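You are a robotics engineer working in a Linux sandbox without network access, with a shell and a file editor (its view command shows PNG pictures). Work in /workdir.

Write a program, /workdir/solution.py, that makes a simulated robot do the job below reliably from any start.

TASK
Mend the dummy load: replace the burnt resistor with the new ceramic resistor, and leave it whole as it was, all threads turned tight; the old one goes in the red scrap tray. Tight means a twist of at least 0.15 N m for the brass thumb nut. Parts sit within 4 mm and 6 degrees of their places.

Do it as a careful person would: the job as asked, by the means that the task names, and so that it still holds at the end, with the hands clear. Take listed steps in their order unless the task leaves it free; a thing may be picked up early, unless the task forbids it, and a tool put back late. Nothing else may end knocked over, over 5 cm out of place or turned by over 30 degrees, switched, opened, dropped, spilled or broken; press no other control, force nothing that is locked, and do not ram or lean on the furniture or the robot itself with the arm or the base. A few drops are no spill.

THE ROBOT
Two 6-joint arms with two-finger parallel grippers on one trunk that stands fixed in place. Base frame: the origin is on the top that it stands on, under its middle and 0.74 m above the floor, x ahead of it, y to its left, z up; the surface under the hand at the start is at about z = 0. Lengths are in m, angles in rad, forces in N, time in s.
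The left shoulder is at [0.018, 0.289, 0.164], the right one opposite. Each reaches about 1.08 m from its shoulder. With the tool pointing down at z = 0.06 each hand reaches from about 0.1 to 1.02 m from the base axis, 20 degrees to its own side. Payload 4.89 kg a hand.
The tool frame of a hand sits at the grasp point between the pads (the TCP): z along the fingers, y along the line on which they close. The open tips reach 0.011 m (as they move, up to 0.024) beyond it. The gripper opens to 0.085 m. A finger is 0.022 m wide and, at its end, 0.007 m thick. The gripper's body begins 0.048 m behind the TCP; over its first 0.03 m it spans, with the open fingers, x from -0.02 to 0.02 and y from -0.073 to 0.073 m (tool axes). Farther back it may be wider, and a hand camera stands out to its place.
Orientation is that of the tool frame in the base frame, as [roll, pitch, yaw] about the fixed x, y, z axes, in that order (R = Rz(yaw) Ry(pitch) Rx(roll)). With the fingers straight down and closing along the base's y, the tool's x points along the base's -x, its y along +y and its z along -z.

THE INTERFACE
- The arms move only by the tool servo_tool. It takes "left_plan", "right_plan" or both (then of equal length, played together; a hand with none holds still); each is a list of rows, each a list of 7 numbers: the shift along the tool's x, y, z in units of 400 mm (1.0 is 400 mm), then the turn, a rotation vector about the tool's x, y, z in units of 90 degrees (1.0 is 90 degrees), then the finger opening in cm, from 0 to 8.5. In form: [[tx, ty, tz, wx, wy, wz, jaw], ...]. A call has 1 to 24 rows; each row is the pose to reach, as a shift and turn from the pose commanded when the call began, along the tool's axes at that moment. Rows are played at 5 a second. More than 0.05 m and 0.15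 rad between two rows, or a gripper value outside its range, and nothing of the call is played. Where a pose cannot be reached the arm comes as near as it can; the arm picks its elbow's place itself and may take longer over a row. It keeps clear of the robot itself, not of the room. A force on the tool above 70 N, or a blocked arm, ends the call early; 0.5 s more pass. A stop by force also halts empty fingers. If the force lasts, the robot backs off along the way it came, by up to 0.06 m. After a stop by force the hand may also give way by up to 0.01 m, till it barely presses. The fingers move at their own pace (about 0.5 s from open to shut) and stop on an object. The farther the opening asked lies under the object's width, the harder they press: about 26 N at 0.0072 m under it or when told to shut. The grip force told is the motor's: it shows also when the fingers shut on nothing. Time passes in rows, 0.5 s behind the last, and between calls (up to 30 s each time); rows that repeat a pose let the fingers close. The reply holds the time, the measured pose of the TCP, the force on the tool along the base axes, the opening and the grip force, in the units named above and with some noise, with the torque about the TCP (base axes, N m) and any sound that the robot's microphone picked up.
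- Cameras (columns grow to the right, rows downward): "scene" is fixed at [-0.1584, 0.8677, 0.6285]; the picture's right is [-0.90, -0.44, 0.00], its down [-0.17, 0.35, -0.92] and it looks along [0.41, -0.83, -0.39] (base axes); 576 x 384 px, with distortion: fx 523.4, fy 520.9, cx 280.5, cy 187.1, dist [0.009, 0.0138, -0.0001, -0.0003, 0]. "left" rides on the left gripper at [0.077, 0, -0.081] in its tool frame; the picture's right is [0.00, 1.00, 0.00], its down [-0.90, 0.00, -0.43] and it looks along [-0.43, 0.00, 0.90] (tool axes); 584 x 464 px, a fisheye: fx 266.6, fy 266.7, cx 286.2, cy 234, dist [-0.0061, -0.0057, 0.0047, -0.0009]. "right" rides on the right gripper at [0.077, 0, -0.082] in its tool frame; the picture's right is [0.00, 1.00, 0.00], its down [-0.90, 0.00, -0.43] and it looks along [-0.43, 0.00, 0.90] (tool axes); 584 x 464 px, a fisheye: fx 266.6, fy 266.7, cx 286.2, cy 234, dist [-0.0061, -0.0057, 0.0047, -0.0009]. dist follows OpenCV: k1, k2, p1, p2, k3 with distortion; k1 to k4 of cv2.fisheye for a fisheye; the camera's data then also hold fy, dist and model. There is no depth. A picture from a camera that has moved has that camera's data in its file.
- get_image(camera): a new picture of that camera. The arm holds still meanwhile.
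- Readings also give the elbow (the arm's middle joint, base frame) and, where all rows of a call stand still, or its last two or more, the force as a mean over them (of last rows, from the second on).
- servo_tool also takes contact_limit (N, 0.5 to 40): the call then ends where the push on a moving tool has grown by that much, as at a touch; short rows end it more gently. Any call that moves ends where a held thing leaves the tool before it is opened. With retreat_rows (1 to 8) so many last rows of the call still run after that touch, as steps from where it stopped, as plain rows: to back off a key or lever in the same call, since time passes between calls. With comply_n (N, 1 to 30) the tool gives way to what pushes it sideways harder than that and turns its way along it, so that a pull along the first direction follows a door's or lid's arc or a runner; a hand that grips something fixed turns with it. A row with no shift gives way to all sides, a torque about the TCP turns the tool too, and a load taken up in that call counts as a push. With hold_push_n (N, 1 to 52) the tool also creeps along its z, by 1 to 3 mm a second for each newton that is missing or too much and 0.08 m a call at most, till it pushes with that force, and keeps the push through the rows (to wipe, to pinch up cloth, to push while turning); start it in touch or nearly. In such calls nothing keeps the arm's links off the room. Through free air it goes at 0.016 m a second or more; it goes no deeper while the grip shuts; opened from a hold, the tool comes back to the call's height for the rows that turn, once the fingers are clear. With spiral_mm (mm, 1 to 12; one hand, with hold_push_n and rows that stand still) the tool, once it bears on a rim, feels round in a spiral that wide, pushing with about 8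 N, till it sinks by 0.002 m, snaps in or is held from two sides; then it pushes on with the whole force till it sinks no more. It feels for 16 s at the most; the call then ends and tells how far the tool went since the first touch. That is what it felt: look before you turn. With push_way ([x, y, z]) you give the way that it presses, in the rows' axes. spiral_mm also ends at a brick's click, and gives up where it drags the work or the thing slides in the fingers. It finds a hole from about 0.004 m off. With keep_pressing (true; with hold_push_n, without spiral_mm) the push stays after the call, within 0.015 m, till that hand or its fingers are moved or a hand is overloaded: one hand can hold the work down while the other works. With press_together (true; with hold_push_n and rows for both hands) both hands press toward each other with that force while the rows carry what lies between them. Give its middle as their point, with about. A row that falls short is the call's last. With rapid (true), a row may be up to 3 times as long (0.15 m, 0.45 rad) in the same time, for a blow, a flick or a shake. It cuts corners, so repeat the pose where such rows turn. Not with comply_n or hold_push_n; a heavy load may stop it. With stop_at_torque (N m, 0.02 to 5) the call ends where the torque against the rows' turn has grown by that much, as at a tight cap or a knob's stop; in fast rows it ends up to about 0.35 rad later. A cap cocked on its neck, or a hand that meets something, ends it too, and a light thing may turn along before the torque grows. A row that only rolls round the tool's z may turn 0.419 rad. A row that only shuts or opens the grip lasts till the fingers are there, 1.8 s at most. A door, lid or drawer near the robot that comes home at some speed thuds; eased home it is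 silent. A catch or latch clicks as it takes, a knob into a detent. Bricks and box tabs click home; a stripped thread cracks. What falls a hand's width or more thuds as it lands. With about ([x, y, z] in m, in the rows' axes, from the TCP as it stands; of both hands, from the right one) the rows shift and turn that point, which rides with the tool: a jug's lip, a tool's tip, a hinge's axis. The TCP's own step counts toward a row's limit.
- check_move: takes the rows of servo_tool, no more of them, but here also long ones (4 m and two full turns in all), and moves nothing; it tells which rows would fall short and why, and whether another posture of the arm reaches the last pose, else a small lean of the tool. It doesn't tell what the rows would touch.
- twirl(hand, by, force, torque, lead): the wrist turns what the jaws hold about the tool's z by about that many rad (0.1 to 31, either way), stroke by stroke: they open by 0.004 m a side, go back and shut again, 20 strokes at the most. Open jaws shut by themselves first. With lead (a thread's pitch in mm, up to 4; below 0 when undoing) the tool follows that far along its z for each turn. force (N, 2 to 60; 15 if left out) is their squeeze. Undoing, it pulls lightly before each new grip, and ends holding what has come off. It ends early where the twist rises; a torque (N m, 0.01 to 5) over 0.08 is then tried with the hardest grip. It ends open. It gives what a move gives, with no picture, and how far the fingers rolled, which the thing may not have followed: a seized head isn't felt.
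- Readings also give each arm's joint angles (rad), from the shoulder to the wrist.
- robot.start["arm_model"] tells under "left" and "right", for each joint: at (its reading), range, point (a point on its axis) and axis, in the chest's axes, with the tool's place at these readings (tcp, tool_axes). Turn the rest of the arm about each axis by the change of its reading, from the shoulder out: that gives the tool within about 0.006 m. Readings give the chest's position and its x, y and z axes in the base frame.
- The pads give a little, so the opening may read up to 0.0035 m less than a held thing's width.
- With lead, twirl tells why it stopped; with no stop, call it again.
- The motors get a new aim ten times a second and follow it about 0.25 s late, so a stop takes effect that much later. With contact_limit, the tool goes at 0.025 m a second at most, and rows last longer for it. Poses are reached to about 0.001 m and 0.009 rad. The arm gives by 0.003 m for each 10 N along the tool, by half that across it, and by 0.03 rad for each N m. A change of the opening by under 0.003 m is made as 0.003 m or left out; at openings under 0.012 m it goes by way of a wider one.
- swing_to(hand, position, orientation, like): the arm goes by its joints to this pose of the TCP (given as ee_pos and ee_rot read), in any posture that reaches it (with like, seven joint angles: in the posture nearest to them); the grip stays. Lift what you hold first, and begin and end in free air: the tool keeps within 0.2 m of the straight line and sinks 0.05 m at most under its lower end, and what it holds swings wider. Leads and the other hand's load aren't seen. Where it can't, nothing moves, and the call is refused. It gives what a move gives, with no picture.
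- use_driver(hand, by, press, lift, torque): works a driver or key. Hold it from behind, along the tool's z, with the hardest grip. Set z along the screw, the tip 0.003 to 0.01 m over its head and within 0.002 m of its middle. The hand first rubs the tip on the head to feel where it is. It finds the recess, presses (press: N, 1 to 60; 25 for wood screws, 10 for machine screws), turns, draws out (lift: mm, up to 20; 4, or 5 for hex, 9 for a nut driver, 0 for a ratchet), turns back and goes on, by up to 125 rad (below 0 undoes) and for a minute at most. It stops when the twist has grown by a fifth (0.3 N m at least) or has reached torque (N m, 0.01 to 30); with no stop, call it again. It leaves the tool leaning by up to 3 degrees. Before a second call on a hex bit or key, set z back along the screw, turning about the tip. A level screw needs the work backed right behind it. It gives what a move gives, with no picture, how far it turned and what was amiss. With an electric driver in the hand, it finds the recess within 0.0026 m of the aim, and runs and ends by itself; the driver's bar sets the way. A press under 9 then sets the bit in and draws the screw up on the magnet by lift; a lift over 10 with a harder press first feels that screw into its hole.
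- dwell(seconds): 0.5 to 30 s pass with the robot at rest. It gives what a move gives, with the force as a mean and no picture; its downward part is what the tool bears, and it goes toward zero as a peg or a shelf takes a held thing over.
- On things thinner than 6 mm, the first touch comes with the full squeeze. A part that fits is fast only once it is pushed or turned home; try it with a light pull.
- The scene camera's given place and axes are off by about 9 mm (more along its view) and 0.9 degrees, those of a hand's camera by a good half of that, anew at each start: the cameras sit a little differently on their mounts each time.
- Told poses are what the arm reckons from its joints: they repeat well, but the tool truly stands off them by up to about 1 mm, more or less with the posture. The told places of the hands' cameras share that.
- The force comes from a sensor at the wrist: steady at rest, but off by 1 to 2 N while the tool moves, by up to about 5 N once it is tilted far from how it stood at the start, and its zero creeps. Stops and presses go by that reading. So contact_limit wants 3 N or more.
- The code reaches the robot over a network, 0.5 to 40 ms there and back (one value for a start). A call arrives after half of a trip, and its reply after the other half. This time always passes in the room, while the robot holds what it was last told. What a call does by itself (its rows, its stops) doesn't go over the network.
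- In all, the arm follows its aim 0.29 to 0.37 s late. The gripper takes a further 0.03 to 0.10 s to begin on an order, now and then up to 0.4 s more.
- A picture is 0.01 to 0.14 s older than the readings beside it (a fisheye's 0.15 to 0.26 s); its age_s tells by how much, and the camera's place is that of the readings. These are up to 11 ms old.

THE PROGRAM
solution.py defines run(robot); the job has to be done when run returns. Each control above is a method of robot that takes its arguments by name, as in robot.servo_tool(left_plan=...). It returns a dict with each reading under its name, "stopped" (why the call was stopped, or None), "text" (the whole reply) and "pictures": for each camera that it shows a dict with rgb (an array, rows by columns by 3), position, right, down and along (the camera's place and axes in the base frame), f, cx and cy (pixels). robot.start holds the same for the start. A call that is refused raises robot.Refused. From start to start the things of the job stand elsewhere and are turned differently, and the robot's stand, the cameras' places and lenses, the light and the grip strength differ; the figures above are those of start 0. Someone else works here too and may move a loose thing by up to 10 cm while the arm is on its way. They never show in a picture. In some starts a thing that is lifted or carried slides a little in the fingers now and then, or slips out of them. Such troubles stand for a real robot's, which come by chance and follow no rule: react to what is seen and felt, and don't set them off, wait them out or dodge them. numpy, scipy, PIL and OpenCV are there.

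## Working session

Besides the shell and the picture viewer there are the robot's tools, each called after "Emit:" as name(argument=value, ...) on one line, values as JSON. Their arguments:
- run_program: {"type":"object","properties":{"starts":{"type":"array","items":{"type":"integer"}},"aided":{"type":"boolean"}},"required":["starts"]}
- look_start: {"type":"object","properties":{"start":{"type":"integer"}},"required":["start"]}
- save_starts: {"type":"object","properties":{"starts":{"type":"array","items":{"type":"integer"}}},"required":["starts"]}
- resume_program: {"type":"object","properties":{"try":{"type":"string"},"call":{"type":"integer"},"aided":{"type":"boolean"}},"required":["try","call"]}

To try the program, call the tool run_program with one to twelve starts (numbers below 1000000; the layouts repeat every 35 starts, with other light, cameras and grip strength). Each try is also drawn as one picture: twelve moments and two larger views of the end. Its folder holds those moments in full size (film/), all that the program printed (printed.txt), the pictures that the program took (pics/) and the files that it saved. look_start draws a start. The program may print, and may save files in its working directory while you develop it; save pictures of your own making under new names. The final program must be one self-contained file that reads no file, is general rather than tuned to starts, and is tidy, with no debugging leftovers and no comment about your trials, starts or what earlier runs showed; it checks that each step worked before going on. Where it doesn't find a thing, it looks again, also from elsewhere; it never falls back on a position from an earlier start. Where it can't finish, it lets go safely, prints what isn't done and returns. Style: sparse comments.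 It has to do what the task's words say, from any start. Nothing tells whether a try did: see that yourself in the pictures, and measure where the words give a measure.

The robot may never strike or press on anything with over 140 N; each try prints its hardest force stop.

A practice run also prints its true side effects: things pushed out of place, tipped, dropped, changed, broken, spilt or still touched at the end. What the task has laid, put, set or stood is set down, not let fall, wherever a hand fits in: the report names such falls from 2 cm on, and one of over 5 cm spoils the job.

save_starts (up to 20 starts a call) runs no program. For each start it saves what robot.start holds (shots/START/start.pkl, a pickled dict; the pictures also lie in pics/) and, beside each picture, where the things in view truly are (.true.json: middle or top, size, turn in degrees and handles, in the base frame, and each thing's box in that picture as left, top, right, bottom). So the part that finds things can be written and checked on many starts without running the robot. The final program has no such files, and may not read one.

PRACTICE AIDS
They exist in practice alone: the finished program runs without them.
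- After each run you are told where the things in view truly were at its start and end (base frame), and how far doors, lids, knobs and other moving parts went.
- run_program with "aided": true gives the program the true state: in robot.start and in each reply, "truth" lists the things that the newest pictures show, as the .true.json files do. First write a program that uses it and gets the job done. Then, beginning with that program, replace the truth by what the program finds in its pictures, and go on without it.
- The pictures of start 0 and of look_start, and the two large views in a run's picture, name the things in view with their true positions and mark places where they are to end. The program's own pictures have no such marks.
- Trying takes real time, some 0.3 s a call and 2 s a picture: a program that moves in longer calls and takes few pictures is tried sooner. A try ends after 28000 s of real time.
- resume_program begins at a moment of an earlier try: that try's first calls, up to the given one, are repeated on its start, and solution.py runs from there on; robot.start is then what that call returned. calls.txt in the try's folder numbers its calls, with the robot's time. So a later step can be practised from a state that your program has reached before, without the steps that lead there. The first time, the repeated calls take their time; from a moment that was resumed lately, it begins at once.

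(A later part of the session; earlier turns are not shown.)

```bash
cd /workdir; cat dev/build.sh; wc -l dev/*.py; cat dev/p2_job.py
```

```text
cd /workdir/dev; cat p1_vision.py p2_job.py > sol.py; cp sol.py ../solution.py
[ "$1" = dbg ] && cat dbg.py >> ../solution.py
[ -n "$2" ] && cat $2 >> ../solution.py
python -m pyflakes sol.py 2>/dev/null; python -c "import sol"; awk 'length>120{print FILENAME": "FNR" too long"}' sol.py
    72 dev/base.py
    26 dev/cam.py
    47 dev/dbg.py
    29 dev/drops.py
    33 dev/drops2.py
    21 dev/ds.py
    12 dev/e1.py
    31 dev/e2.py
    25 dev/e3.py
    24 dev/e4.py
    14 dev/ex.py
    18 dev/fp.py
    20 dev/held.py
    21 dev/ih.py
    11 dev/ins.py
    16 dev/ins2.py
    10 dev/lg.py
    93 dev/loc.py
    24 dev/loc2.py
    13 dev/mg.py
    29 dev/mock.py
    10 dev/mont.py
     7 dev/mv.py
    26 dev/nuts.py
   386 dev/old_p1.py
   693 dev/old_p2.py
   557 dev/p1_vision.py
   949 dev/p2_job.py
     9 dev/pk.py
    14 dev/rep.py
    16 dev/s1.py
  1506 dev/sol.py
     9 dev/t1.py
    35 dev/t2.py
    37 dev/t3.py
    14 dev/t4.py
    22 dev/t5.py
    11 dev/t6.py
    11 dev/t7.py
     6 dev/tr.py
    10 dev/tw.py
     7 dev/v1.py
    17 dev/v2.py
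    14 dev/v3.py
    32 dev/v4.py
    29 dev/vt.py
  5016 total


@lru_cache(None)
def gripper_points(opening):
    """Points on the outside of the fingers, the gripper's body and its camera, in hand axes."""
    tip, half = finger_reach(opening), opening / 2
    points = [lattice(np.linspace(-0.1, -0.04, 5), np.linspace(-0.02, 0.02, 4), 0.058),
              lattice([-0.02, 0, 0.02], np.linspace(-0.04, 0.04, 7), 0.048)]
    for height in np.arange(0, 0.081, 0.008):
        thick = np.interp(height, [0.018, 0.03, 0.045, 0.075], [0.008, 0.018, 0.033, 0.05])
        wide = np.interp(height, [0.025, 0.06], [0.011, 0.02])
        ys = np.linspace(half, min(half + thick, 0.073), 4)
        points.append(lattice(np.linspace(-wide, wide, 5), np.r_[ys, -ys], height - tip))
    return np.vstack([grid.reshape(-1, 3) for grid in points])


def wrist_points(hand):
    """The middles of the wrist's housings."""
    column = carry(hand, np.outer([0.12, 0.18, 0.242], UP))
    across = frame(yaw=wrist_middle(column[-1]))[:3, Y]
    bend = column[-1] + 0.1 * unit(np.cross(hand[:3, Z], across))
    return np.vstack([column, bend, bend - 0.127 * across])


def lowest(hand, opening):
    return (gripper_points(opening) @ hand[Z, :3]).min() + hand[Z, 3]


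def way_out(hand):
    """The steepest way up between the pads."""
    return unit(UP - hand[:3, Y] * hand[Z, Y])


def wrist_middle(point):
    return np.arctan2(*(np.asarray(point[:2]) - SHOULDER)[::-1])


def hand_goal(pose):
    goal, middle = numbers(pose), wrist_middle(pose[:2, 3])
    goal[YAW] = middle + wrap(goal[YAW] - middle)
    return goal


def raised(goal, height, way=UP):
    return np.asarray(goal) + np.r_[height * way, 0, 0, 0]


def can_lean(hand):
    return lean(hand) < 1.2 and hand[Z, X] < 0.55


def strain(hand):
    """How awkward the hand's lean is; it leans best with its camera up."""
    return lean(hand) ** 2 * (2 if hand[Z, X] > 0.01 else 1) + 2 * hand[Z, Y] ** 2


def closing_axes(part, pose):
    """The lines in the part's axes along which it can be gripped, each with its width there."""
    if part.round:
        level_line = np.arctan2(pose[Z, X], -pose[Z, Y]) if abs(pose[Z, Z]) < 0.99 else 0.0
        lines = [(line, part.size[Y]) for line in carry(frame(yaw=level_line), circle(12))]
        lines += [(way * UP, part.size[Z]) for way in (1, -1)]
    else:
        lines = [(way * axis, width) for axis, width in zip(AXES, part.size) for way in (1, -1)]
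    return [(line, width) for line, width in lines if width < WIDEST_HOLD and abs(pose[Z, :3] @ line) < 0.65]


def holds(part, pose, floor):
    """All ways to take a part that lies anyhow and to put it down flat again, each with its cost."""
    pad_points = list(product((0, 0.004, -0.004, 0.007, -0.007), (0.007, 0.004, 0.002)))
    length = AXES[part.size.argmax()] * (part.size.max() / 2 - 0.012)
    for closing, width in closing_axes(part, pose):
        ahead = unit(np.cross(closing, pose[Z, :3]))
        upright = np.c_[ahead, closing, np.cross(ahead, closing)]
        first = AXES[X] if abs(closing[Z]) > 0.5 else UP
        ups = [way * axis for axis in (first, np.cross(first, closing)) for way in (1, -1)]
        stances = [part.stance(up, closing) for up in ups]
        stances = [stance for stance in stances if part.top(stance) < 6 * part.size.min()]
        shifts = (0,) if part.round or abs(length @ closing) > 0 else (0, 0.5, -0.5, 1, -1)
        for shift, tilt, (aside, deep) in product(shifts, np.radians(np.arange(-60, 61, 15)), pad_points):
            grasp = placed(upright, part.middle + shift * length) @ frame(tilt=tilt)
            grasp = grasp @ placed(AXES, (-aside, 0, finger_reach(width) - deep))
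            if not can_lean(pose @ grasp) or lowest(pose @ grasp, width) < floor + 0.001:
                continue
            cost = strain(pose @ grasp) + 0.5 * abs(shift) + 60 * (0.007 - deep) + 20 * abs(aside)
            for stance in stances:
                hang = max(0.001 - lowest(stance @ grasp, width), 0)
                if can_lean(stance @ grasp) and hang < 0.008:
                    yield cost + strain(stance @ grasp) + 100 * hang, Hold(grasp, width, stance)


class Arm:
    """One arm. Goals are (x, y, z, roll, tilt, yaw) of the hand; yaw counts whole turns of the wrist."""

    def __init__(self, robot, side):
        self.robot, self.side = robot, side
        self.read(robot.start)
        self.aim, self.jaw = self.at.copy(), min(self.opening, 0.085)

    def read(self, reply):
        def get(name):
            return np.array(reply[f'{self.side}_{name}'], float)

        self.pose = frame(*get('ee_pos'), *get('ee_rot')) @ np.diag([*FLIP, 1])
        self.force, self.twist, self.opening = get('ft_force'), float(get('moment')[2]), float(get('opening'))
        joints = get('joint angles') * (1 if self.side == 'right' else -1)
        self.at, self.wrist = numbers(self.pose), joints[6]
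        self.at[YAW] = joints[0] - joints[6] + wrap(self.at[YAW] - joints[0] + joints[6])

    def plan(self, steps):
        rows = [np.r_[shift * FLIP / 0.4, turn * FLIP / (np.pi / 2), 100 * self.jaw].tolist() for shift, turn in steps]
        return {f'{self.side}_plan': rows}

    def steps_to(self, goals):
        shifts = [between(frame(*self.aim), frame(*goal)) for goal in goals]
        return [(shift[:3, 3], Rotation.from_matrix(shift[:3, :3]).as_rotvec()) for shift in shifts]

    def reaches(self, goals):
        if abs(goals[-1][YAW] - wrist_middle(goals[-1])) > WRIST_RANGE:
            return False
        path = [self.aim]
        for goal in goals:
            path += list(np.linspace(path[-1], goal, int(abs(goal[YAW] - path[-1][YAW]) / 1.5) + 2)[1:])
        return 'fall short' not in self.robot.check_move(**self.plan(self.steps_to(path[1:])))['text']

    def play(self, steps, **options):
        """Tells whether the rows ended at the force or torque asked for; any other stop is a setback."""
        reply = self.robot.servo_tool(**self.plan(steps), **options)
        self.read(reply)
        stop = reply['stopped'] or ''
        if 'asked' not in stop and (stop or 'out of reach' in reply['text']):
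            self.aim = self.at.copy()
            raise Setback(stop) if stop else OutOfReach('a place is out of reach')
        return bool(stop)

    def move(self, goal, jaw=None, step=0.045, still=0, **options):
        """Goes straight to the goal; tells whether a touch ended the move."""
        self.jaw = self.jaw if jaw is None else min(jaw, 0.085)
        start, change = self.aim, np.asarray(goal, float) - self.aim
        count = max(1, int(np.ceil(max(np.linalg.norm(change[:3]) / step, np.linalg.norm(change[3:]) / 0.14))))
        path = [start + change * min(k / count, 1) for k in range(1, count + still + 1)]
        for piece in np.array_split(path, (len(path) + 19) // 20):
            if self.play(self.steps_to(piece), **options):
                weight = change * [1, 1, 1, 1e-3, 1e-3, 1e-3]
                self.aim = start + change * np.clip((self.at - start) @ weight / (change @ weight + 1e-12), 0, 1)
                return True
            self.aim = piece[-1]
        return False

    def rise(self, height, **options):
        return self.move(raised(self.aim, height), **options)

    def settle(self, goal, tolerance, lever=0.0):
        """The joints stick and slip, so the hand comes in afresh till it rests near enough to the goal."""
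        for attempt in range(12):
            miss = goal - self.at
            if np.hypot(*miss[:2]) + lever * abs(miss[YAW]) < tolerance * (1 + attempt / 16):
                return
            target = self.aim + 0.35 * miss
            self.play(self.steps_to([target + [0.002, -0.001, 0.002, 0, 0, 0.15 * lever], target]))
            self.aim = target

    def spin(self, angle, lead=0.0, pace=0.41, **options):
        """Rolls the hand about its own axis, rising by lead for each turn to the left; tells of a torque stop."""
        count = int(np.ceil(abs(angle) / pace)) or 1
        angles = angle * np.arange(1, count + 1) / count
        stopped = self.play([(UP * a * lead / (2 * np.pi), UP * a) for a in angles], **options)
        end = frame(*self.aim) @ frame(z=angle * lead / (2 * np.pi), yaw=angle)
        self.aim = self.at.copy() if stopped else numbers(end)
        self.aim[YAW] = self.at[YAW] + wrap(self.aim[YAW] - self.at[YAW])
        return stopped

    def grip(self, jaw):
        self.move(self.aim, jaw, still=1)
        return self.opening

    def wait(self, seconds=0.5):
        self.read(self.robot.dwell(seconds=seconds))


class Job:
    def __init__(self, robot):
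        self.robot, self.arm, self.camera = robot, Arm(robot, HAND), Camera()
        self.board = BOARD_Z
        self.load = self.bench = None       # the load's pose now, and as first seen
        self.places = {SINK: 0.0, SOCKET: 0.0, HOOD: 0.0, BAR: 0.0, **dict(zip(NUTS, STUDS))}
        self.fitted = {SINK, SOCKET, HOOD, BAR, BURNT, *NUTS}
        self.lying = {}                     # the last known poses of loose things
        self.turns = dict.fromkeys(NUTS, 0.0)
        self.held = self.inside = None      # the part in the fingers and its pose there
        self.carrying = None                # how it is held, once it has been lifted
        self.failed_grasps = []
        self.last_shift = SHIFTS[0]         # how far off its measured place the last part went in
        self.hood_play = np.eye(4)          # how far the hood sits off the middle of its place
        self.label = self.own_label = None

    # What is known of the bench

    def seat(self, part):
        return self.load @ frame(self.places[part], 0, part.seat)

    def sound_resistors(self):
        return [self.load @ frame(x, 0, RESISTOR.seat) for x in POCKETS if x != self.places.get(BURNT)]

    def on_load(self, pose):
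        return (abs(between(self.load, pose)[:2, 3]) < [0.104, 0.05]).all()

    def on_bench(self, pose):
        x, y = between(self.bench, pose)[:2, 3]
        return abs(x) < 0.45 and -0.16 < y < 0.26

    def on_board(self, part, pose):
        return abs(part.bottom(pose) - self.board) < 0.004

    def things(self, part, tint=None):
        """The boxes of all known things but the part, or of those of one colour."""
        known = [(other, self.seat(other)) for other in self.places if other in self.fitted]
        known += [(SOUND, pose) for pose in self.sound_resistors()] + list(self.lying.items())
        return [(pose, box) for other, pose in known if other is not part and tint in (None, other.tint)
                for box in other.boxes]

    def rivals(self, part):
        """The known things that could be mistaken for the part."""
        return [] if part is HOOD else self.things(part, HOOD.tint if part is RESISTOR else part.tint)

    def clearance(self, hand, opening, things):
        """The least gap between the hand and the things or the leaflet that leans behind the board."""
        def gap(points):
            leaflet = carry(np.linalg.inv(self.bench), points) @ [0, 0.89, 0.45] + 0.145
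            return min(gaps_to(things, points).min(), leaflet.min())

        wrist = wrist_points(hand)
        return min(gap(carry(hand, gripper_points(opening))), min(gap(wrist), wrist[:, Z].min() - self.board) - 0.05)

    def has_room(self, part, pose, hold, spare, margin):
        """Tells whether the open hand can come to the part, and go, without touching it or anything else."""
        things = self.things(part) + [(pose, part.box - [0, 0, 0, 0.004, 0.004, 0.004])]
        things += [(self.bench, BOARD_BOX)] * int(part.bottom(pose) < self.board - 0.004)
        hand = pose @ hold.grasp
        for change in (between(hand, other) for other in self.failed_grasps):
            if np.linalg.norm(change[:3, 3]) < 0.008 and abs(change[Y, Y]) > 0.9 and change[Z, Z] > 0.98:
                return False
        ways = [way_out(hand) * min(height, 0.03) + UP * max(height - 0.03, 0) for height in (0, 0.015, 0.03, 0.06)]
        return all(self.clearance(placed(AXES, way) @ hand, hold.width + spare, things) > margin for way in ways)

    # Moving and looking

    def passing_height(self, corners):
        """How high the hand must be to pass over everything between the corners; what it holds is kept low."""
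        if not self.held:
            return max([self.board + STUD_TOP] + [part.top(pose) for part, pose in self.lying.items()]) + 0.047
        points = np.vstack([gripper_points(round(self.arm.opening, 3))[::2], carry(self.inside, self.held.hull)])
        path = np.linspace(corners[:-1], corners[1:], 30).reshape(-1, 6)
        swept = np.vstack([carry(frame(*pose), points) - UP * pose[Z] for pose in path])
        heights = [self.board + LOW_CARRY - swept[:, Z].min()]
        for pose, box in self.things(self.held):
            middle, half = carry(pose, box[:3]), abs(pose[:3, :3]) @ box[3:] + [0.008, 0.008, 0.012]
            over = (abs(swept[:, :2] - middle[:2]) < half[:2]).all(1)
            heights.append(middle[Z] + half[Z] - swept[over, Z].min(initial=1))
        return max(heights)

    def route(self, goal):
        """Waypoints to over the goal: up, upright, across, and leaning as the goal does."""
        aim, upright, near = self.arm.aim, [1, 1, 1, 0, 0, 1], [0.01, 0.01, 0.003, 0.05, 0.05, 0.05]
        corners = np.array([aim, aim * upright, goal * upright, goal])
        corners[:, Z] = np.maximum(corners[:, Z], self.passing_height(corners))
        points = [aim]
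        for corner in corners[:-1]:
            if all((abs(corner - other) > near).any() for other in (points[-1], corners[-1])):
                points.append(corner)
        return points[1:] + [corners[-1]]

    def reaches(self, goal):
        return self.arm.reaches(self.route(goal) + [goal])

    def travel(self, goal, jaw=None):
        arm, route = self.arm, self.route(goal)
        for point in route:
< truncated lines 331-666 >
...ing), leeway=0.06)
        elif part:
            pose = arm.pose @ self.inside
            self.lying[part] = frame(z=self.board - part.bottom(pose)) @ pose
            self.held = None
        if arm.jaw == 0:
            arm.grip(arm.opening + SPARE_OPENING / 2)
        self.travel(np.r_[arm.aim[:3], 0, 0, arm.aim[YAW]])

    def let_go(self):
        """Puts down whatever is still held and takes the hand away."""
        arm = self.arm
        with suppress(Exception):
            return self.recover()
        with suppress(Exception):
            arm.aim = arm.at.copy()
            if self.held and self.carrying:
                arm.rise(-arm.at[Z], step=0.003, contact_limit=4)
            arm.grip(arm.opening + SPARE_OPENING)
            arm.rise(LOOK_HEIGHT, step=0.01, contact_limit=10)

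    # Parts that lie badly

    def ready_pose(self, part, pose):
        """The pose by which the part can be taken in the usual way, from straight above; None if there is none."""
        if lean(pose) > 0.01 or not self.on_board(part, pose):
            return None
        first = frame(*pose[:3, 3], yaw=heading(self.load)) if part.round else pose
        options = [first @ frame(yaw=-turn) for turn in np.linspace(0, np.pi, 7 if part.round else 2)]
        for margin, option in product((0.004, 0.002), options):
            if self.has_room(part, option, part.hold, SPARE_OPENING, margin):
                if self.reaches(hand_goal(option @ part.hold.grasp)):
                    return option
        return None

    def ways_to_move(self, part, pose, gain=0):
        """Holds that fit round the part and save at least so many quarter turns, each with its spare opening."""
        turns, options, seen = part.turns_to_right(pose[Z, :3]), [], set()
        for cost, hold in holds(part, pose, min(self.board, part.bottom(pose))):
            left = part.turns_to_right(hold.stance[Z, :3])
            if left <= turns - gain:
                options += [(10 * left + cost + extra, hold, *room)
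                            for extra, *room in ((0, 0.012, 0.004), (0.5, 0.008, 0.003), (1.5, 0.006, 0.001))]
        for _, hold, spare, margin in sorted(options, key=lambda option: option[0]):
            kind = tuple(np.round(np.r_[hold.grasp[:3, :3], hold.stance[:3, :3]], 2).flat)
            if kind not in seen and self.has_room(part, pose, hold, spare, margin):
                seen.add(kind)
                if self.reaches(hand_goal(pose @ hold.grasp)):
                    yield hold, spare

    def leads_on(self, part, pose):
        """Tells whether a part that lay so could be taken up, or turned further towards upright."""
        if lean(pose) < 0.01:
            return self.ready_pose(part, pose) is not None
        return part is BAR or any(self.ways_to_move(part, pose, 1))

    def rearrange(self, part, pose):
        """Lays the part in the clear, nearer to upright if it can; tells whether it found a way."""
        board = None
        for hold, spare in islice(self.ways_to_move(part, pose), 8):
            board = board or self.bare_board(part)
            for spot in islice(self.spots(part, hold, *board), 8):
                if self.leads_on(part, spot):
                    self.note(f'rearrange spare {spare} width {hold.width}', pose @ hold.grasp)
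                    self.note('  to', spot @ hold.grasp)
                    self.pick_up(part, pose, hold, spare)
                    self.set_down(spot)
                    return True
        return False

    def drag(self, part, pose):
        """Draws a part into the clear, or tips it off its narrow side, with the shut fingers pressed on top of it."""
        arm, things, hull = self.arm, self.things(part), carry(pose, part.hull)

        def merit(way):
            gaps = [min(gaps_to(things, hull + way * far).min(), 0.02) for far in (0.01, 0.02, DRAG)]
            return sum(gaps) - 0.005 * abs(way @ pose[:3, part.size.argmax()]) - 0.001 * way[X]

        way = max(circle(24), key=merit)
        top = np.r_[part.centre(pose)[:2, 3], part.top(pose) + finger_reach(0)]
        for margin, shift, turn in product((0.003, 0), (0, 0.004, 0.008), (0, 6, 3, 9, 1, 2, 4, 5, 7, 8, 10, 11)):
            hand = frame(*top + way * shift, yaw=np.arctan2(way[Y], way[X]) + turn * np.pi / 6)
            if all(self.clearance(placed(AXES, way * far) @ hand, 0.0, things) > margin for far in (0, DRAG)):
                goal = hand_goal(hand)
                if self.reaches(goal):
                    self.note(f'drag {way}', hand)
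                    self.travel(goal, 0.0)
                    if not arm.move(raised(goal, 0.004), step=0.005, contact_limit=4):
                        arm.rise(-0.014, step=0.001, contact_limit=3)
                    arm.move(raised(arm.aim, DRAG, way), step=0.004, contact_limit=14)
                    return True
        return False

    def lay_ready(self, part):
        """Finds a loose part, sees to it that it lies upright and free on the board, and gives its pose."""
        for _ in range(8):
            pose = self.find(part)
            ready = self.ready_pose(part, pose)
            if ready is not None:
                return ready
            on_edge = part is BAR and abs(pose[Z, Y]) > 0.9 and self.on_board(part, pose)
            if not (on_edge and self.drag(part, pose) or self.rearrange(part, pose) or self.drag(part, pose)):
                self.failed_grasps.clear()
                raise Setback(f'there is no room for the fingers at the {part.name}')
            if gaps_to(self.things(part, SINK.tint), carry(pose, part.hull)).min() < 0.03:
                with suppress(Setback):
                    self.track_load()
        raise Setback(f'the {part.name} lies awkwardly')

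    # Threads

    def grip_nut(self, nut, top, sense):
        """Takes the nut with the wrist at the end of its range from which it can turn in that sense."""
        yaw = wrist_middle(top) - sense * (WRIST_RANGE - 0.1)
        self.close_on(nut, np.r_[top + UP * nut.grip, 0, 0, yaw], nut.size[Y])

    def wind_back(self, nut, top, sense):
        arm = self.arm
        arm.grip(nut.size[Y] + SPARE_OPENING)
        arm.aim = arm.at.copy() if (abs(arm.aim - arm.at)[ROLL:] > 0.012).any() else arm.aim
        arm.spin(arm.wrist - sense * WRIST_RANGE)
        top[Z] = self.board + nut.seat + np.clip(self.turns[nut] * PITCH, 0, THREAD + 0.0005)
        hand = np.r_[top + UP * nut.grip, 0, 0, arm.aim[YAW]]
        arm.move(hand)
        arm.settle(hand, 0.0006)
        self.shut_on(nut, nut.size[Y])

    def turn_nut(self, nut, angle, **options):
        before = self.arm.at[YAW]
        stopped = self.arm.spin(angle, PITCH, **options)
        self.turns[nut] += (self.arm.at[YAW] - before) / (2 * np.pi)
        return stopped

    def comes_free(self):
        arm = self.arm
        arm.wait()
        bearing, start = arm.force[Z], arm.aim
        if not arm.rise(0.002, step=0.002, still=3, contact_limit=5) and arm.force[Z] - bearing > -3:
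            return True
        arm.move(start, step=0.002)
        return False

    def unscrew(self, nut):
        arm, spot = self.arm, self.free_spot(nut)
        top = self.find_on_stud(nut)
        self.grip_nut(nut, top, 1)
        for _ in range(14):
            self.turn_nut(nut, arm.wrist + WRIST_RANGE)
            if self.turns[nut] > THREAD / PITCH + 0.3 and self.comes_free():
                self.take_hold(nut, arm.pose @ frame(z=-nut.grip), nut.hold)
                self.turns[nut] = THREAD / PITCH
                if arm.rise(nut.entry + 0.002, step=0.002, contact_limit=5):
                    break
                self.carrying = nut.hold
                return self.set_down(spot)
            self.wind_back(nut, top, 1)
        raise Setback(f'the {nut.name} does not come off')

    def steady_twist(self):
        readings = []
        for _ in range(3):
            self.arm.wait()
            readings.append(self.arm.twist)
        return np.mean(readings)

    def screw_home(self, nut):
        arm, top = self.arm, self.find_on_stud(nut)
        self.grip_nut(nut, top, -1)
        arm.rise(-0.0008)
        for _ in range(20):
            if self.turn_nut(nut, arm.wrist - WRIST_RANGE, stop_at_torque=0.07) and self.nip_up(nut, top):
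                return
            if self.turns[nut] < -4:
                self.turns[nut] = THREAD / PITCH
                break
            self.wind_back(nut, top, -1)
        raise Setback(f'the {nut.name} does not get tight')

    def nip_up(self, nut, top):
        """Turns on in small steps till the twist is enough; tells whether it got there."""
        arm = self.arm
        arm.grip(nut.size[Y] + SPARE_OPENING)
        arm.aim = arm.at.copy()
        if arm.wrist > WRIST_RANGE - 1.8:
            arm.spin(arm.wrist - WRIST_RANGE + 2)
        hand = np.r_[top[:2], arm.at[Z], 0, 0, arm.aim[YAW]]
        arm.move(hand)
        arm.settle(hand, 0.0005)
        slack, twists = self.steady_twist(), [0.0, 0.0]
        self.shut_on(nut, nut.size[Y])
        while len(twists) < 14 and (len(twists) < 6 or twists[-1] > 0.06):
            self.turn_nut(nut, -0.09, pace=0.05)
            twists.append(arm.twist - slack)
            self.note(f'twist {self.turns[nut]:.2f} {twists[-1]:.3f} {slack:.3f}')
            if twists[-1] > TIGHT and twists[-2] > TIGHT_ENOUGH or min(twists[-3:]) > TIGHT_ENOUGH:
                arm.grip(nut.size[Y] + SPARE_OPENING)
                return True
        return False

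    # The steps

    def make_room(self):
        idle = Arm(self.robot, IDLE_HAND)
        for x, y, z, yaw in ((0.42, idle.aim[Y], 0.4, 0), (0.4, 0.53, 0.5, 0.6), (0.22, 0.62, 0.62, 1.3),
                             (0.06, 0.63, 0.66, 2.0)):
            idle.move((x, y, z, 0, 0, yaw))

    def take_nut_off(self, nut):
        if nut not in self.fitted and apart(nut.centre(self.find(nut)), self.seat(nut)) > 0.004:
            return self.lay_ready(nut)
        self.lying.pop(nut, None)
        self.fitted.add(nut)
        self.unscrew(nut)

    def take_off(self, part):
        if part not in self.fitted:
            return self.lay_ready(part)
        spot = self.free_spot(part)
        pose, _ = fit([self.track_load()], part.edges, self.seat(part), reaches=(4, 3, 2, 1.5))
        self.pick_up(part, pose)
        self.set_down(spot)

    def find_burnt(self):
        view = self.track_load()
        patch = lattice([-0.005, 0.005], np.linspace(-0.012, 0.012, 7), 0.0)
        lights = [np.median(view.sample(view.smooth[..., 1], carry(self.load @ frame(x, 0, BURNT.seat), patch)))
                  for x in POCKETS]
        if min(lights) > 0.7 * np.median(lights):
            raise Setback('no resistor looks burnt')
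        self.places[BURNT] = self.places[RESISTOR] = POCKETS[int(np.argmin(lights))]
        self.label = max((imprint(view, pose) for pose in self.sound_resistors()), key=np.std)

    def pass_beside(self, towards):
        """Carries a resistor to beside its pocket, so that it need not be lifted over the studs."""
        side = np.sign(between(self.load, towards)[Y, 3])
        self.travel(self.goal_for(self.seat(self.held) @ frame(y=0.08 * side)))

    def in_tray(self):
        tray = self.find(TRAY)
        floor = self.board + TRAY_FLOOR + BURNT.size[Z]
        for pose, _ in candidates(self.look_over(tray), BURNT, floor, None):
            if (abs(between(tray, pose)[:2, 3]) < TRAY.size[:2] / 2 - 0.008).all():
                self.lying[BURNT] = pose
                return True
        return False

    def scrap_burnt(self):
        if BURNT in self.fitted:
            self.find(TRAY)
            self.track_load()
            self.pick_up(BURNT, self.seat(BURNT))
            self.pass_beside(self.lying[TRAY])
        elif self.in_tray():
            return
        else:
            self.pick_up(BURNT, self.lay_ready(BURNT))
        tray = turned_near(self.lying[TRAY], wrist_middle(self.lying[TRAY][:2, 3]))
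        self.set_down(level(tray, self.board + TRAY_FLOOR + BURNT.size[Z]), 0.005)
        if not self.in_tray():
            raise Setback('the burnt resistor is not in the tray')

    def fetch(self, part):
        if self.lying.get(part) is None or not self.on_load(self.lying[part]):
            self.track_load()
        ready = self.lay_ready(part)
        turn = between(ready, self.lying[part])
        self.pick_up(part, ready)
        if part in (HOOD, BAR):
            self.inside = self.inside @ turn

    def put_on(self, part):
        self.fetch(part)
        if part is RESISTOR:
            self.pass_beside(self.lying[part])
        self.insert(self.seat(part))
        self.check_seated(part)

    def start_nut(self, nut):
        self.fetch(nut)
        self.insert(self.seat(nut) @ frame(z=THREAD))
        self.turns[nut] = THREAD / PITCH
        self.find_on_stud(nut)
        del self.lying[nut]
        self.fitted.add(nut)

    def tighten(self, nut):
        if nut not in self.fitted:
            self.start_nut(nut)
        self.screw_home(nut)
        if self.turns[nut] * PITCH > THREAD / 2:
            self.unscrew(nut)
            raise Setback(f'the {nut.name} jammed before it was down')

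    def check_result(self):
        self.scrap_burnt()
        self.track_load()
        for nut in NUTS:
            self.find_on_stud(nut)
        next(self.surveys())

    def steps(self):
        steps = [('making room for the working arm', self.make_room), ('finding the dummy load', self.find_load)]
        steps += [(f'taking the {nut.name} off', partial(self.take_nut_off, nut)) for nut in NUTS]
        steps += [(f'taking the {part.name} off', partial(self.take_off, part)) for part in (HOOD, BAR)]
        steps += [('finding the burnt resistor', self.find_burnt), ('scrapping the burnt resistor', self.scrap_burnt)]
        steps += [(f'fitting the {part.name}', partial(self.put_on, part)) for part in (RESISTOR, BAR, HOOD)]
        steps += [(f'putting the {nut.name} on', partial(self.start_nut, nut)) for nut in NUTS]
        steps += [(f'tightening the {nut.name}', partial(self.tighten, nut)) for nut in NUTS]
        return steps + [('checking the result', self.check_result)]

    def persist(self, step):
        """Does a step, trying again after each setback; tells whether it got done."""
        for attempt in range(ATTEMPTS):
            try:
                if attempt:
                    self.recover()
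                step()
                return True
            except (Setback, self.robot.Refused) as trouble:
                print(f'Setback: {trouble}.')
        return False


def run(robot):
    job = Job(robot)
    steps = job.steps()
    try:
        while steps and job.persist(steps[0][1]):
            steps.pop(0)
    except Exception as error:
        print(f'Stopped by an error: {error!r}.')
    if steps:
        job.let_go()
        print('Not done: ' + ', '.join(name for name, _ in steps) + '.')
    else:
        print('The dummy load is mended.')
```

```bash
cd /workdir; sed -n 328,670p dev/p2_job.py
```

```text
    def calibrate_on(self, hood):
        views = [self.look_from(hand_goal(hood @ frame(yaw=turn * np.pi / 2) @ frame(ahead, 0, height, tilt=tilt)))
                 for turn, ahead, height, tilt in ((-1, 0.05, 0.095, 0.35), (-1, 0.06, 0.065, 0), (-1, 0, 0.065, -0.45),
                                                   (1, 0.06, 0.065, 0), (0, 0, 0.065, 0), (0, 0.07, 0.065, 0))]
        hood, share = calibrate(views, hood)
        if share < 0.7:
            self.camera.offset = np.eye(4)
            return False
        self.load = self.bench = hood @ frame(z=-HOOD.seat)
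        self.board = self.load[2, 3]
        return True

    def measure_load(self, view, guess):
        """The load's pose near the guess, by its hood or else by its pockets; None if it is not there."""
        if HOOD in self.fitted:
            inside = frame(z=HOOD.seat) @ self.hood_play
            hood, share = max((fit([view], HOOD.edges, guess @ inside @ frame(x)) for x in (0, -0.008, 0.008)),
                              key=lambda item: item[1])
            return hood @ np.linalg.inv(inside) if share > 0.5 else None
        blinds = [RESISTOR.box + [x, 0, RESISTOR.seat, 0, 0, 0] for x in POCKETS]
        blinds += [BAR.box + [0, 0, BAR.seat, 0, 0, 0]] * (BAR in self.fitted)
        load, share = fit([view], FRAMES, guess, reaches=(8, 5, 3, 2, 1.5), blinds=blinds)
        return load if share > 0.65 else None

    def track_load(self):
        """Measures the load's place anew from above, and searches for it if it has gone."""
        for guess in chain([self.load], self.search(SINK)):
            guess = turned_near(level(guess, self.board), heading(self.load))
            view = self.look_down(guess)
            load = view and self.measure_load(view, guess)
            if load is not None:
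                self.load = load
                return view
        raise Setback('the dummy load was lost from sight')

    def sightings(self, view, part):
        """Rough poses of what looks like the part, on the bench or on the load; the best first."""
        found, rivals = [], self.rivals(part)
        for rest in (0,) if part in (SINK, TRAY) else (0, SINK.seat + 0.01, HOOD.seat):
            for pose, score in candidates(view, part, self.board + rest + part.size[Z], None):
                column = np.linspace(level(pose, self.board)[:3, 3], pose[:3, 3], 12)
                if self.on_bench(pose) and gaps_to(rivals, column).min() > 0.003:
                    if part is SINK or self.on_load(pose) == (rest > 0):
                        found.append((pose, score))
        return [pose for pose, _ in sorted(found, key=lambda item: -item[1])[:3]]

    def search(self, part):
        for view in self.surveys():
            yield from self.sightings(view, part)

    def inspect(self, part, guess):
        """The part's likeliest pose near the guess, from pictures taken round it, and a score up to 1."""
        views = [self.look_down(guess, *offset) for offset in ((0.02, 0.1), (0.09, 0), (0.02, -0.1), (0, 0))]
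        views = [view for view in views if view]
        if len(views) < 2:
            return guess, 0.0
        pose, score = locate(views, part, guess, self.board, self.rivals(part))
        self.note(f'located {part.name} {score:.2f}', pose)
        if not self.on_bench(pose) or gaps_to([(self.bench, BOARD_BOX)], part.centre(pose)[:3, 3]) < 0:
            return guess, 0.0
        pose = min(part.twins(pose), key=partial(turn_between, self.lying.get(part, pose)))
        pose = max(part.twins(pose), key=lambda twin: evidence(views, part, twin, self.board, self.label))
        if self.on_board(part, pose):
            pose = frame(z=self.board - part.bottom(pose)) @ pose
        if lean(pose) < 0.01:
            fine, share = fit(views[-1:], part.edges, pose, (X, Y) if part.round else FLAT, (3, 2, 1.5))
            pose = fine if share > 0.5 else pose
        self.note('posture', pose)
        return pose, score

    def find(self, part):
        """Looks for a loose part where it was last known to be, then all over the bench."""
        guesses, tried, best, best_score = [], [], None, 0.2
        if part in self.lying:
            last = part.centre(self.lying[part])
            view = self.look_down(last)
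            near = [pose for pose in self.sightings(view, part) if apart(pose, last) < 0.15] if view else []
            guesses = near + [last]
        for guess in chain(guesses, self.search(part)):
            if all(apart(guess, other) > 0.025 for other in tried):
                tried.append(guess)
                pose, score = self.inspect(part, guess)
                if score > best_score:
                    best, best_score = pose, score
                if score > 0.38:
                    break
        if best is None:
            raise Setback(f'the {part.name} was not found')
        self.lying[part] = best
        return best

    def find_on_stud(self, nut):
        """Where the top of a nut on its stud is."""
        for _ in range(2):
            guess = self.seat(nut) @ frame(z=np.clip(self.turns[nut] * PITCH, 0, THREAD))
            view = self.look_over(guess)
            for pose, _ in candidates(view, nut, guess[Z, 3], None):
                if apart(pose, guess) < 0.008:
                    pose, share = fit([view], NUT_RIM, pose, (X, Y), (8, 5, 3, 2))
                    if share > 0.6:
                        return pose[:3, 3].copy()
            self.track_load()
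        if self.turns[nut] * PITCH > THREAD - PITCH:
            self.fitted.discard(nut)
        raise Setback(f'the {nut.name} is not on its stud')

    def bare_board(self, part):
        """A grid on the board in the bench's axes, and how much bare board there is round each of its points."""
        view = next(self.surveys())
        for other in {RESISTOR, TRAY} - self.fitted - {part}:
            for pose, score in candidates(view, other, self.board + other.size[Z])[:1]:
                if score > 0.5 and self.on_bench(pose) and not self.on_load(pose):
                    self.lying.setdefault(other, pose)
        grid = lattice(np.arange(-0.32, 0.32, CELL), np.arange(-0.2, 0.2, CELL), 0.0)
        points = carry(self.bench, grid)
        bare = (view.sample(cv2.GaussianBlur(view.tint('board'), (0, 0), 1.5), points) > 0.5) & view.sees(points)
        return grid, cv2.distanceTransform(np.pad(bare, 1).astype(np.uint8), cv2.DIST_L2, 5)[1:-1, 1:-1] * CELL

    def spots(self, part, hold, grid, room):
        """Poses on bare board with room for the part and the hand, the nearest to the part's home first."""
        yaws, costs = np.arange(-5, 7) * np.pi / 6, []
        for yaw in yaws:
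            cells = np.round(carry(frame(yaw=yaw) @ hold.stance, part.hull)[:, 1::-1] / CELL).astype(np.int32)
            span = abs(cells).max()
            footprint = cv2.fillConvexPoly(np.zeros((2 * span + 1,) * 2, np.uint8), cv2.convexHull(cells + span), 1)
            free = cv2.erode(room, footprint)[::2, ::2]
            wrist = (self.bench @ frame(yaw=yaw) @ hold.stance @ hold.grasp)[:2, Z]
            cost = np.linalg.norm(grid[::2, ::2, :2] - part.home, axis=-1) + 8 * np.maximum(0.02 - free, 0)
            costs.append(np.where(free > 0.005, cost + 0.03 * abs(yaw) + 0.2 * wrist @ [-0.5, 0.85], np.inf))
        costs, refused = np.array(costs), []
        for index in np.argsort(costs, axis=None)[:8000]:
            k, i, j = np.unravel_index(index, costs.shape)
            if np.isinf(costs[k, i, j]) or len(refused) > 30:
                return
            pose = self.bench @ frame(*grid[2 * i, 2 * j], yaw=yaws[k]) @ hold.stance
            if all(abs(k - turn) > 1 or apart(pose, other) > 0.04 for turn, other in refused):
                if self.has_room(part, pose, hold, SPARE_OPENING, 0.006):
                    if self.reaches(hand_goal(pose @ hold.grasp)):
                        yield pose
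                    refused.append((k, pose))

    def free_spot(self, part, hold=None):
        for pose in self.spots(part, hold or part.hold, *self.bare_board(part)):
            return pose
        raise Setback(f'there is no room for the {part.name}')

    # Taking and putting

    def close_on(self, part, hand, width, spare=SPARE_OPENING):
        """Brings the open fingers round a part and shuts them."""
        arm, way = self.arm, way_out(frame(*hand))
        self.failed_grasps.append(frame(*hand))
        self.travel(raised(hand, 0.03, way), width + spare)
        if any(arm.move(goal, step=0.005, contact_limit=5) for goal in (raised(hand, 0.03, way), hand)):
            if arm.at[Z] - hand[Z] > 0.003:
                raise Setback(f'the fingers met something at the {part.name}')
            hand = raised(arm.aim, 0.002, way)
            arm.move(hand)
        arm.settle(hand, 0.0006)
        self.shut_on(part, width, spare)
        self.failed_grasps.clear()

    def shut_on(self, part, width, spare=SPARE_OPENING):
        if abs(self.arm.grip(0.0) - width) > 0.003:
            self.arm.grip(width + spare)
            raise Setback(f'the {part.name} was not between the fingers')

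    def pick_up(self, part, pose, hold=None, spare=SPARE_OPENING):
        hold = hold or part.hold
        self.close_on(part, hand_goal(pose @ hold.grasp), hold.width, spare)
        self.take_hold(part, pose, hold)
        if hold is part.hold and part is RESISTOR:
            self.read_label()
        elif hold is part.hold and part in (HOOD, BAR) and not self.on_load(pose):
            self.measure_held()
        self.arm.rise(0.001)
        if self.on_load(pose) and self.arm.rise(part.entry + 0.003, step=0.005, contact_limit=7):
            raise Setback(f'the {part.name} does not come free')
        self.carrying = hold

    def take_hold(self, part, pose, hold):
        self.held, self.inside, self.carrying = part, np.linalg.inv(hold.grasp), None
        self.inside[[X, Z], 3] = between(self.arm.pose, pose)[[X, Z], 3]
        self.fitted.discard(part)
        self.lying[part] = pose

    def read_label(self):
        """Takes the held resistor to be turned so that its print reads like that of the others."""
        view = self.picture()
        self.inside = max((self.inside @ frame(yaw=yaw) for yaw in (0, np.pi)),
                          key=lambda inside: likeness(view, view.hand @ inside, self.label, (5, 6)))
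        self.own_label = imprint(view, view.hand @ self.inside)

    def measure_held(self):
        """Measures the part's pose in the fingers, where it may have slid."""
        part, view = self.held, self.picture()
        if self.arm.opening < part.size[Y] - 0.004:
            raise Setback(f'the {part.name} left the fingers')
        starts = [view.hand @ self.inside @ frame(z=-slide) for slide in np.arange(-0.002, 0.011, 0.0005)]
        if part is RESISTOR:
            fits = [(start, likeness(view, start, self.own_label, (0, 5))) for start in starts]
        else:
            fits = [fit([view], part.edges, start, part.free, (4, 3, 2, 1.5)) for start in starts[4::8]]
        pose, share = max(fits, key=lambda item: item[1])
        self.note(f'held {share:.2f}', between(view.hand, pose))
        if share < 0.55:
            raise Setback(f'the {part.name} has shifted in the fingers')
        self.inside = between(view.hand, pose)
        self.inside[Y, 3] = 0.0     # the fingers centre it better than the camera can tell

    def note(self, tag, pose=None):
        pass

    def goal_for(self, pose):
        return hand_goal(pose @ np.linalg.inv(self.inside))

    def height_over(self, pose):
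        return (self.arm.pose @ self.inside)[Z, 3] - pose[Z, 3]

    def release(self, pose, spare=SPARE_OPENING):
        self.lying[self.held] = pose
        self.held = None
        self.arm.grip(self.arm.opening + spare)

    def set_down(self, pose, spare=SPARE_OPENING, leeway=0.012):
        """Lowers the held part by touch onto a flat place and lets go."""
        arm, part, goal = self.arm, self.held, self.goal_for(pose)
        self.travel(goal)
        if not arm.move(raised(goal, 0.012), step=0.005, contact_limit=4):
            arm.move(raised(goal, -0.014), step=0.0015, contact_limit=4)
        if arm.opening < EMPTY:
            raise Setback(f'the {part.name} left the fingers')
        if self.height_over(pose) > leeway:
            raise Setback(f'the {part.name} met something on the way down')
        self.note(f'set {self.height_over(pose) * 1000:.1f}')
        self.release(pose, spare)

    def insert(self, pose):
        """Lowers the held part by touch into its place on the load and lets go."""
        arm, part = self.arm, self.held
        self.travel(self.goal_for(pose))
        self.measure_held()
        for shift in (self.last_shift, *SHIFTS):
            start = self.goal_for(pose) + np.r_[shift, part.entry + 0.003, 0, 0, 0]
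            if arm.aim[Z] < start[Z] - 0.001:
                arm.move(start, step=0.004)
            if not arm.move(start, step=0.004, contact_limit=4):
                arm.settle(start, *((0.00045, STUDS[1]) if part in (HOOD, BAR) else (0.0003,)))
                if not arm.rise(-part.entry - 0.015, step=0.001, contact_limit=4):
                    raise Setback(f'the {part.name} found nothing to rest on')
            self.note(f'down ({shift[0] / 7e-4:.0f}, {shift[1] / 7e-4:.0f}) {self.height_over(pose) * 1000:.1f} F {arm.force}')
            if self.height_over(pose) > 0.002:
                self.measure_held()
            if self.height_over(pose) < 0.45 * part.entry:
                self.last_shift = shift
                return self.release(pose)
            if self.height_over(pose) > part.entry + 0.006:
                break
        raise Setback(f'the {part.name} does not go into its place')

    def check_seated(self, part):
        seat = self.seat(part)
        view = self.look_over(seat)
        if part is RESISTOR:
            share = likeness(view, seat, self.label, (5, 5))
            self.note(f'seated {share:.2f}')
            seated = share > 0.6
        else:
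            pose, share = fit([view], part.edges, seat, range(6) if part is HOOD else FLAT)
            self.note(f'seated {share:.2f}', between(seat, pose))
            off = abs(numbers(between(seat, pose)))
            seated = share > 0.5 and (off < [0.0025, 0.0025, 0.0025, 0.04, 0.03, 0.08]).all()
        if not seated:
            raise Setback(f'the {part.name} does not sit in its place')
        if part is HOOD:
            self.hood_play = between(seat, fit([view], part.edges, seat)[0])
        del self.lying[part]
        self.fitted.add(part)

    def recover(self):
        """Gets the hand empty and clear after a setback."""
        arm, part = self.arm, self.held
        arm.wait()
        if part and self.carrying and arm.opening > EMPTY:
            arm.rise(0.02, step=0.005, contact_limit=8)
            self.set_down(self.free_spot(part, self.carrying), leeway=0.06)
        elif part:
            pose = arm.pose @ self.inside
            self.lying[part] = frame(z=self.board - part.bottom(pose)) @ pose
            self.held = None
        if arm.jaw == 0:
            arm.grip(arm.opening + SPARE_OPENING / 2)
        self.travel(np.r_[arm.aim[:3], 0, 0, arm.aim[YAW]])

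    def let_go(self):
        """Puts down whatever is still held and takes the hand away."""
        arm = self.arm
        with suppress(Exception):
            return self.recover()
        with suppress(Exception):
            arm.aim = arm.at.copy()
            if self.held and self.carrying:
                arm.rise(-arm.at[Z], step=0.003, contact_limit=4)
            arm.grip(arm.opening + SPARE_OPENING)
            arm.rise(LOOK_HEIGHT, step=0.01, contact_limit=10)

    # Parts that lie badly

    def ready_pose(self, part, pose):
        """The pose by which the part can be taken in the usual way, from straight above; None if there is none."""
        if lean(pose) > 0.01 or not self.on_board(part, pose):
            return None
        first = frame(*pose[:3, 3], yaw=heading(self.load)) if part.round else pose
        options = [first @ frame(yaw=-turn) for turn in np.linspace(0, np.pi, 7 if part.round else 2)]
        for margin, option in product((0.004, 0.002), options):
            if self.has_room(part, option, part.hold, SPARE_OPENING, margin):
                if self.reaches(hand_goal(option @ part.hold.grasp)):
                    return option
        return None

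    def ways_to_move(self, part, pose, gain=0):
        """Holds that fit round the part and save at least so many quarter turns, each with its spare opening."""
        turns, options, seen = part.turns_to_right(pose[Z, :3]), [], set()
        for cost, hold in holds(part, pose, min(self.board, part.bottom(pose))):
            left = part.turns_to_right(hold.stance[Z, :3])
            if left <= turns - gain:
                options += [(10 * left + cost + extra, hold, *room)
                            for extra, *room in ((0, 0.012, 0.004), (0.5, 0.008, 0.003), (1.5, 0.006, 0.001))]
        for _, hold, spare, margin in sorted(options, key=lambda option: option[0]):
            kind = tuple(np.round(np.r_[hold.grasp[:3, :3], hold.stance[:3, :3]], 2).flat)
            if kind not in seen and self.has_room(part, pose, hold, spare, margin):
                seen.add(kind)
                if self.reaches(hand_goal(pose @ hold.grasp)):
                    yield hold, spare

    def leads_on(self, part, pose):
        """Tells whether a part that lay so could be taken up, or turned further towards upright."""
        if lean(pose) < 0.01:
            return self.ready_pose(part, pose) is not None
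        return part is BAR or any(self.ways_to_move(part, pose, 1))

    def rearrange(self, part, pose):
```

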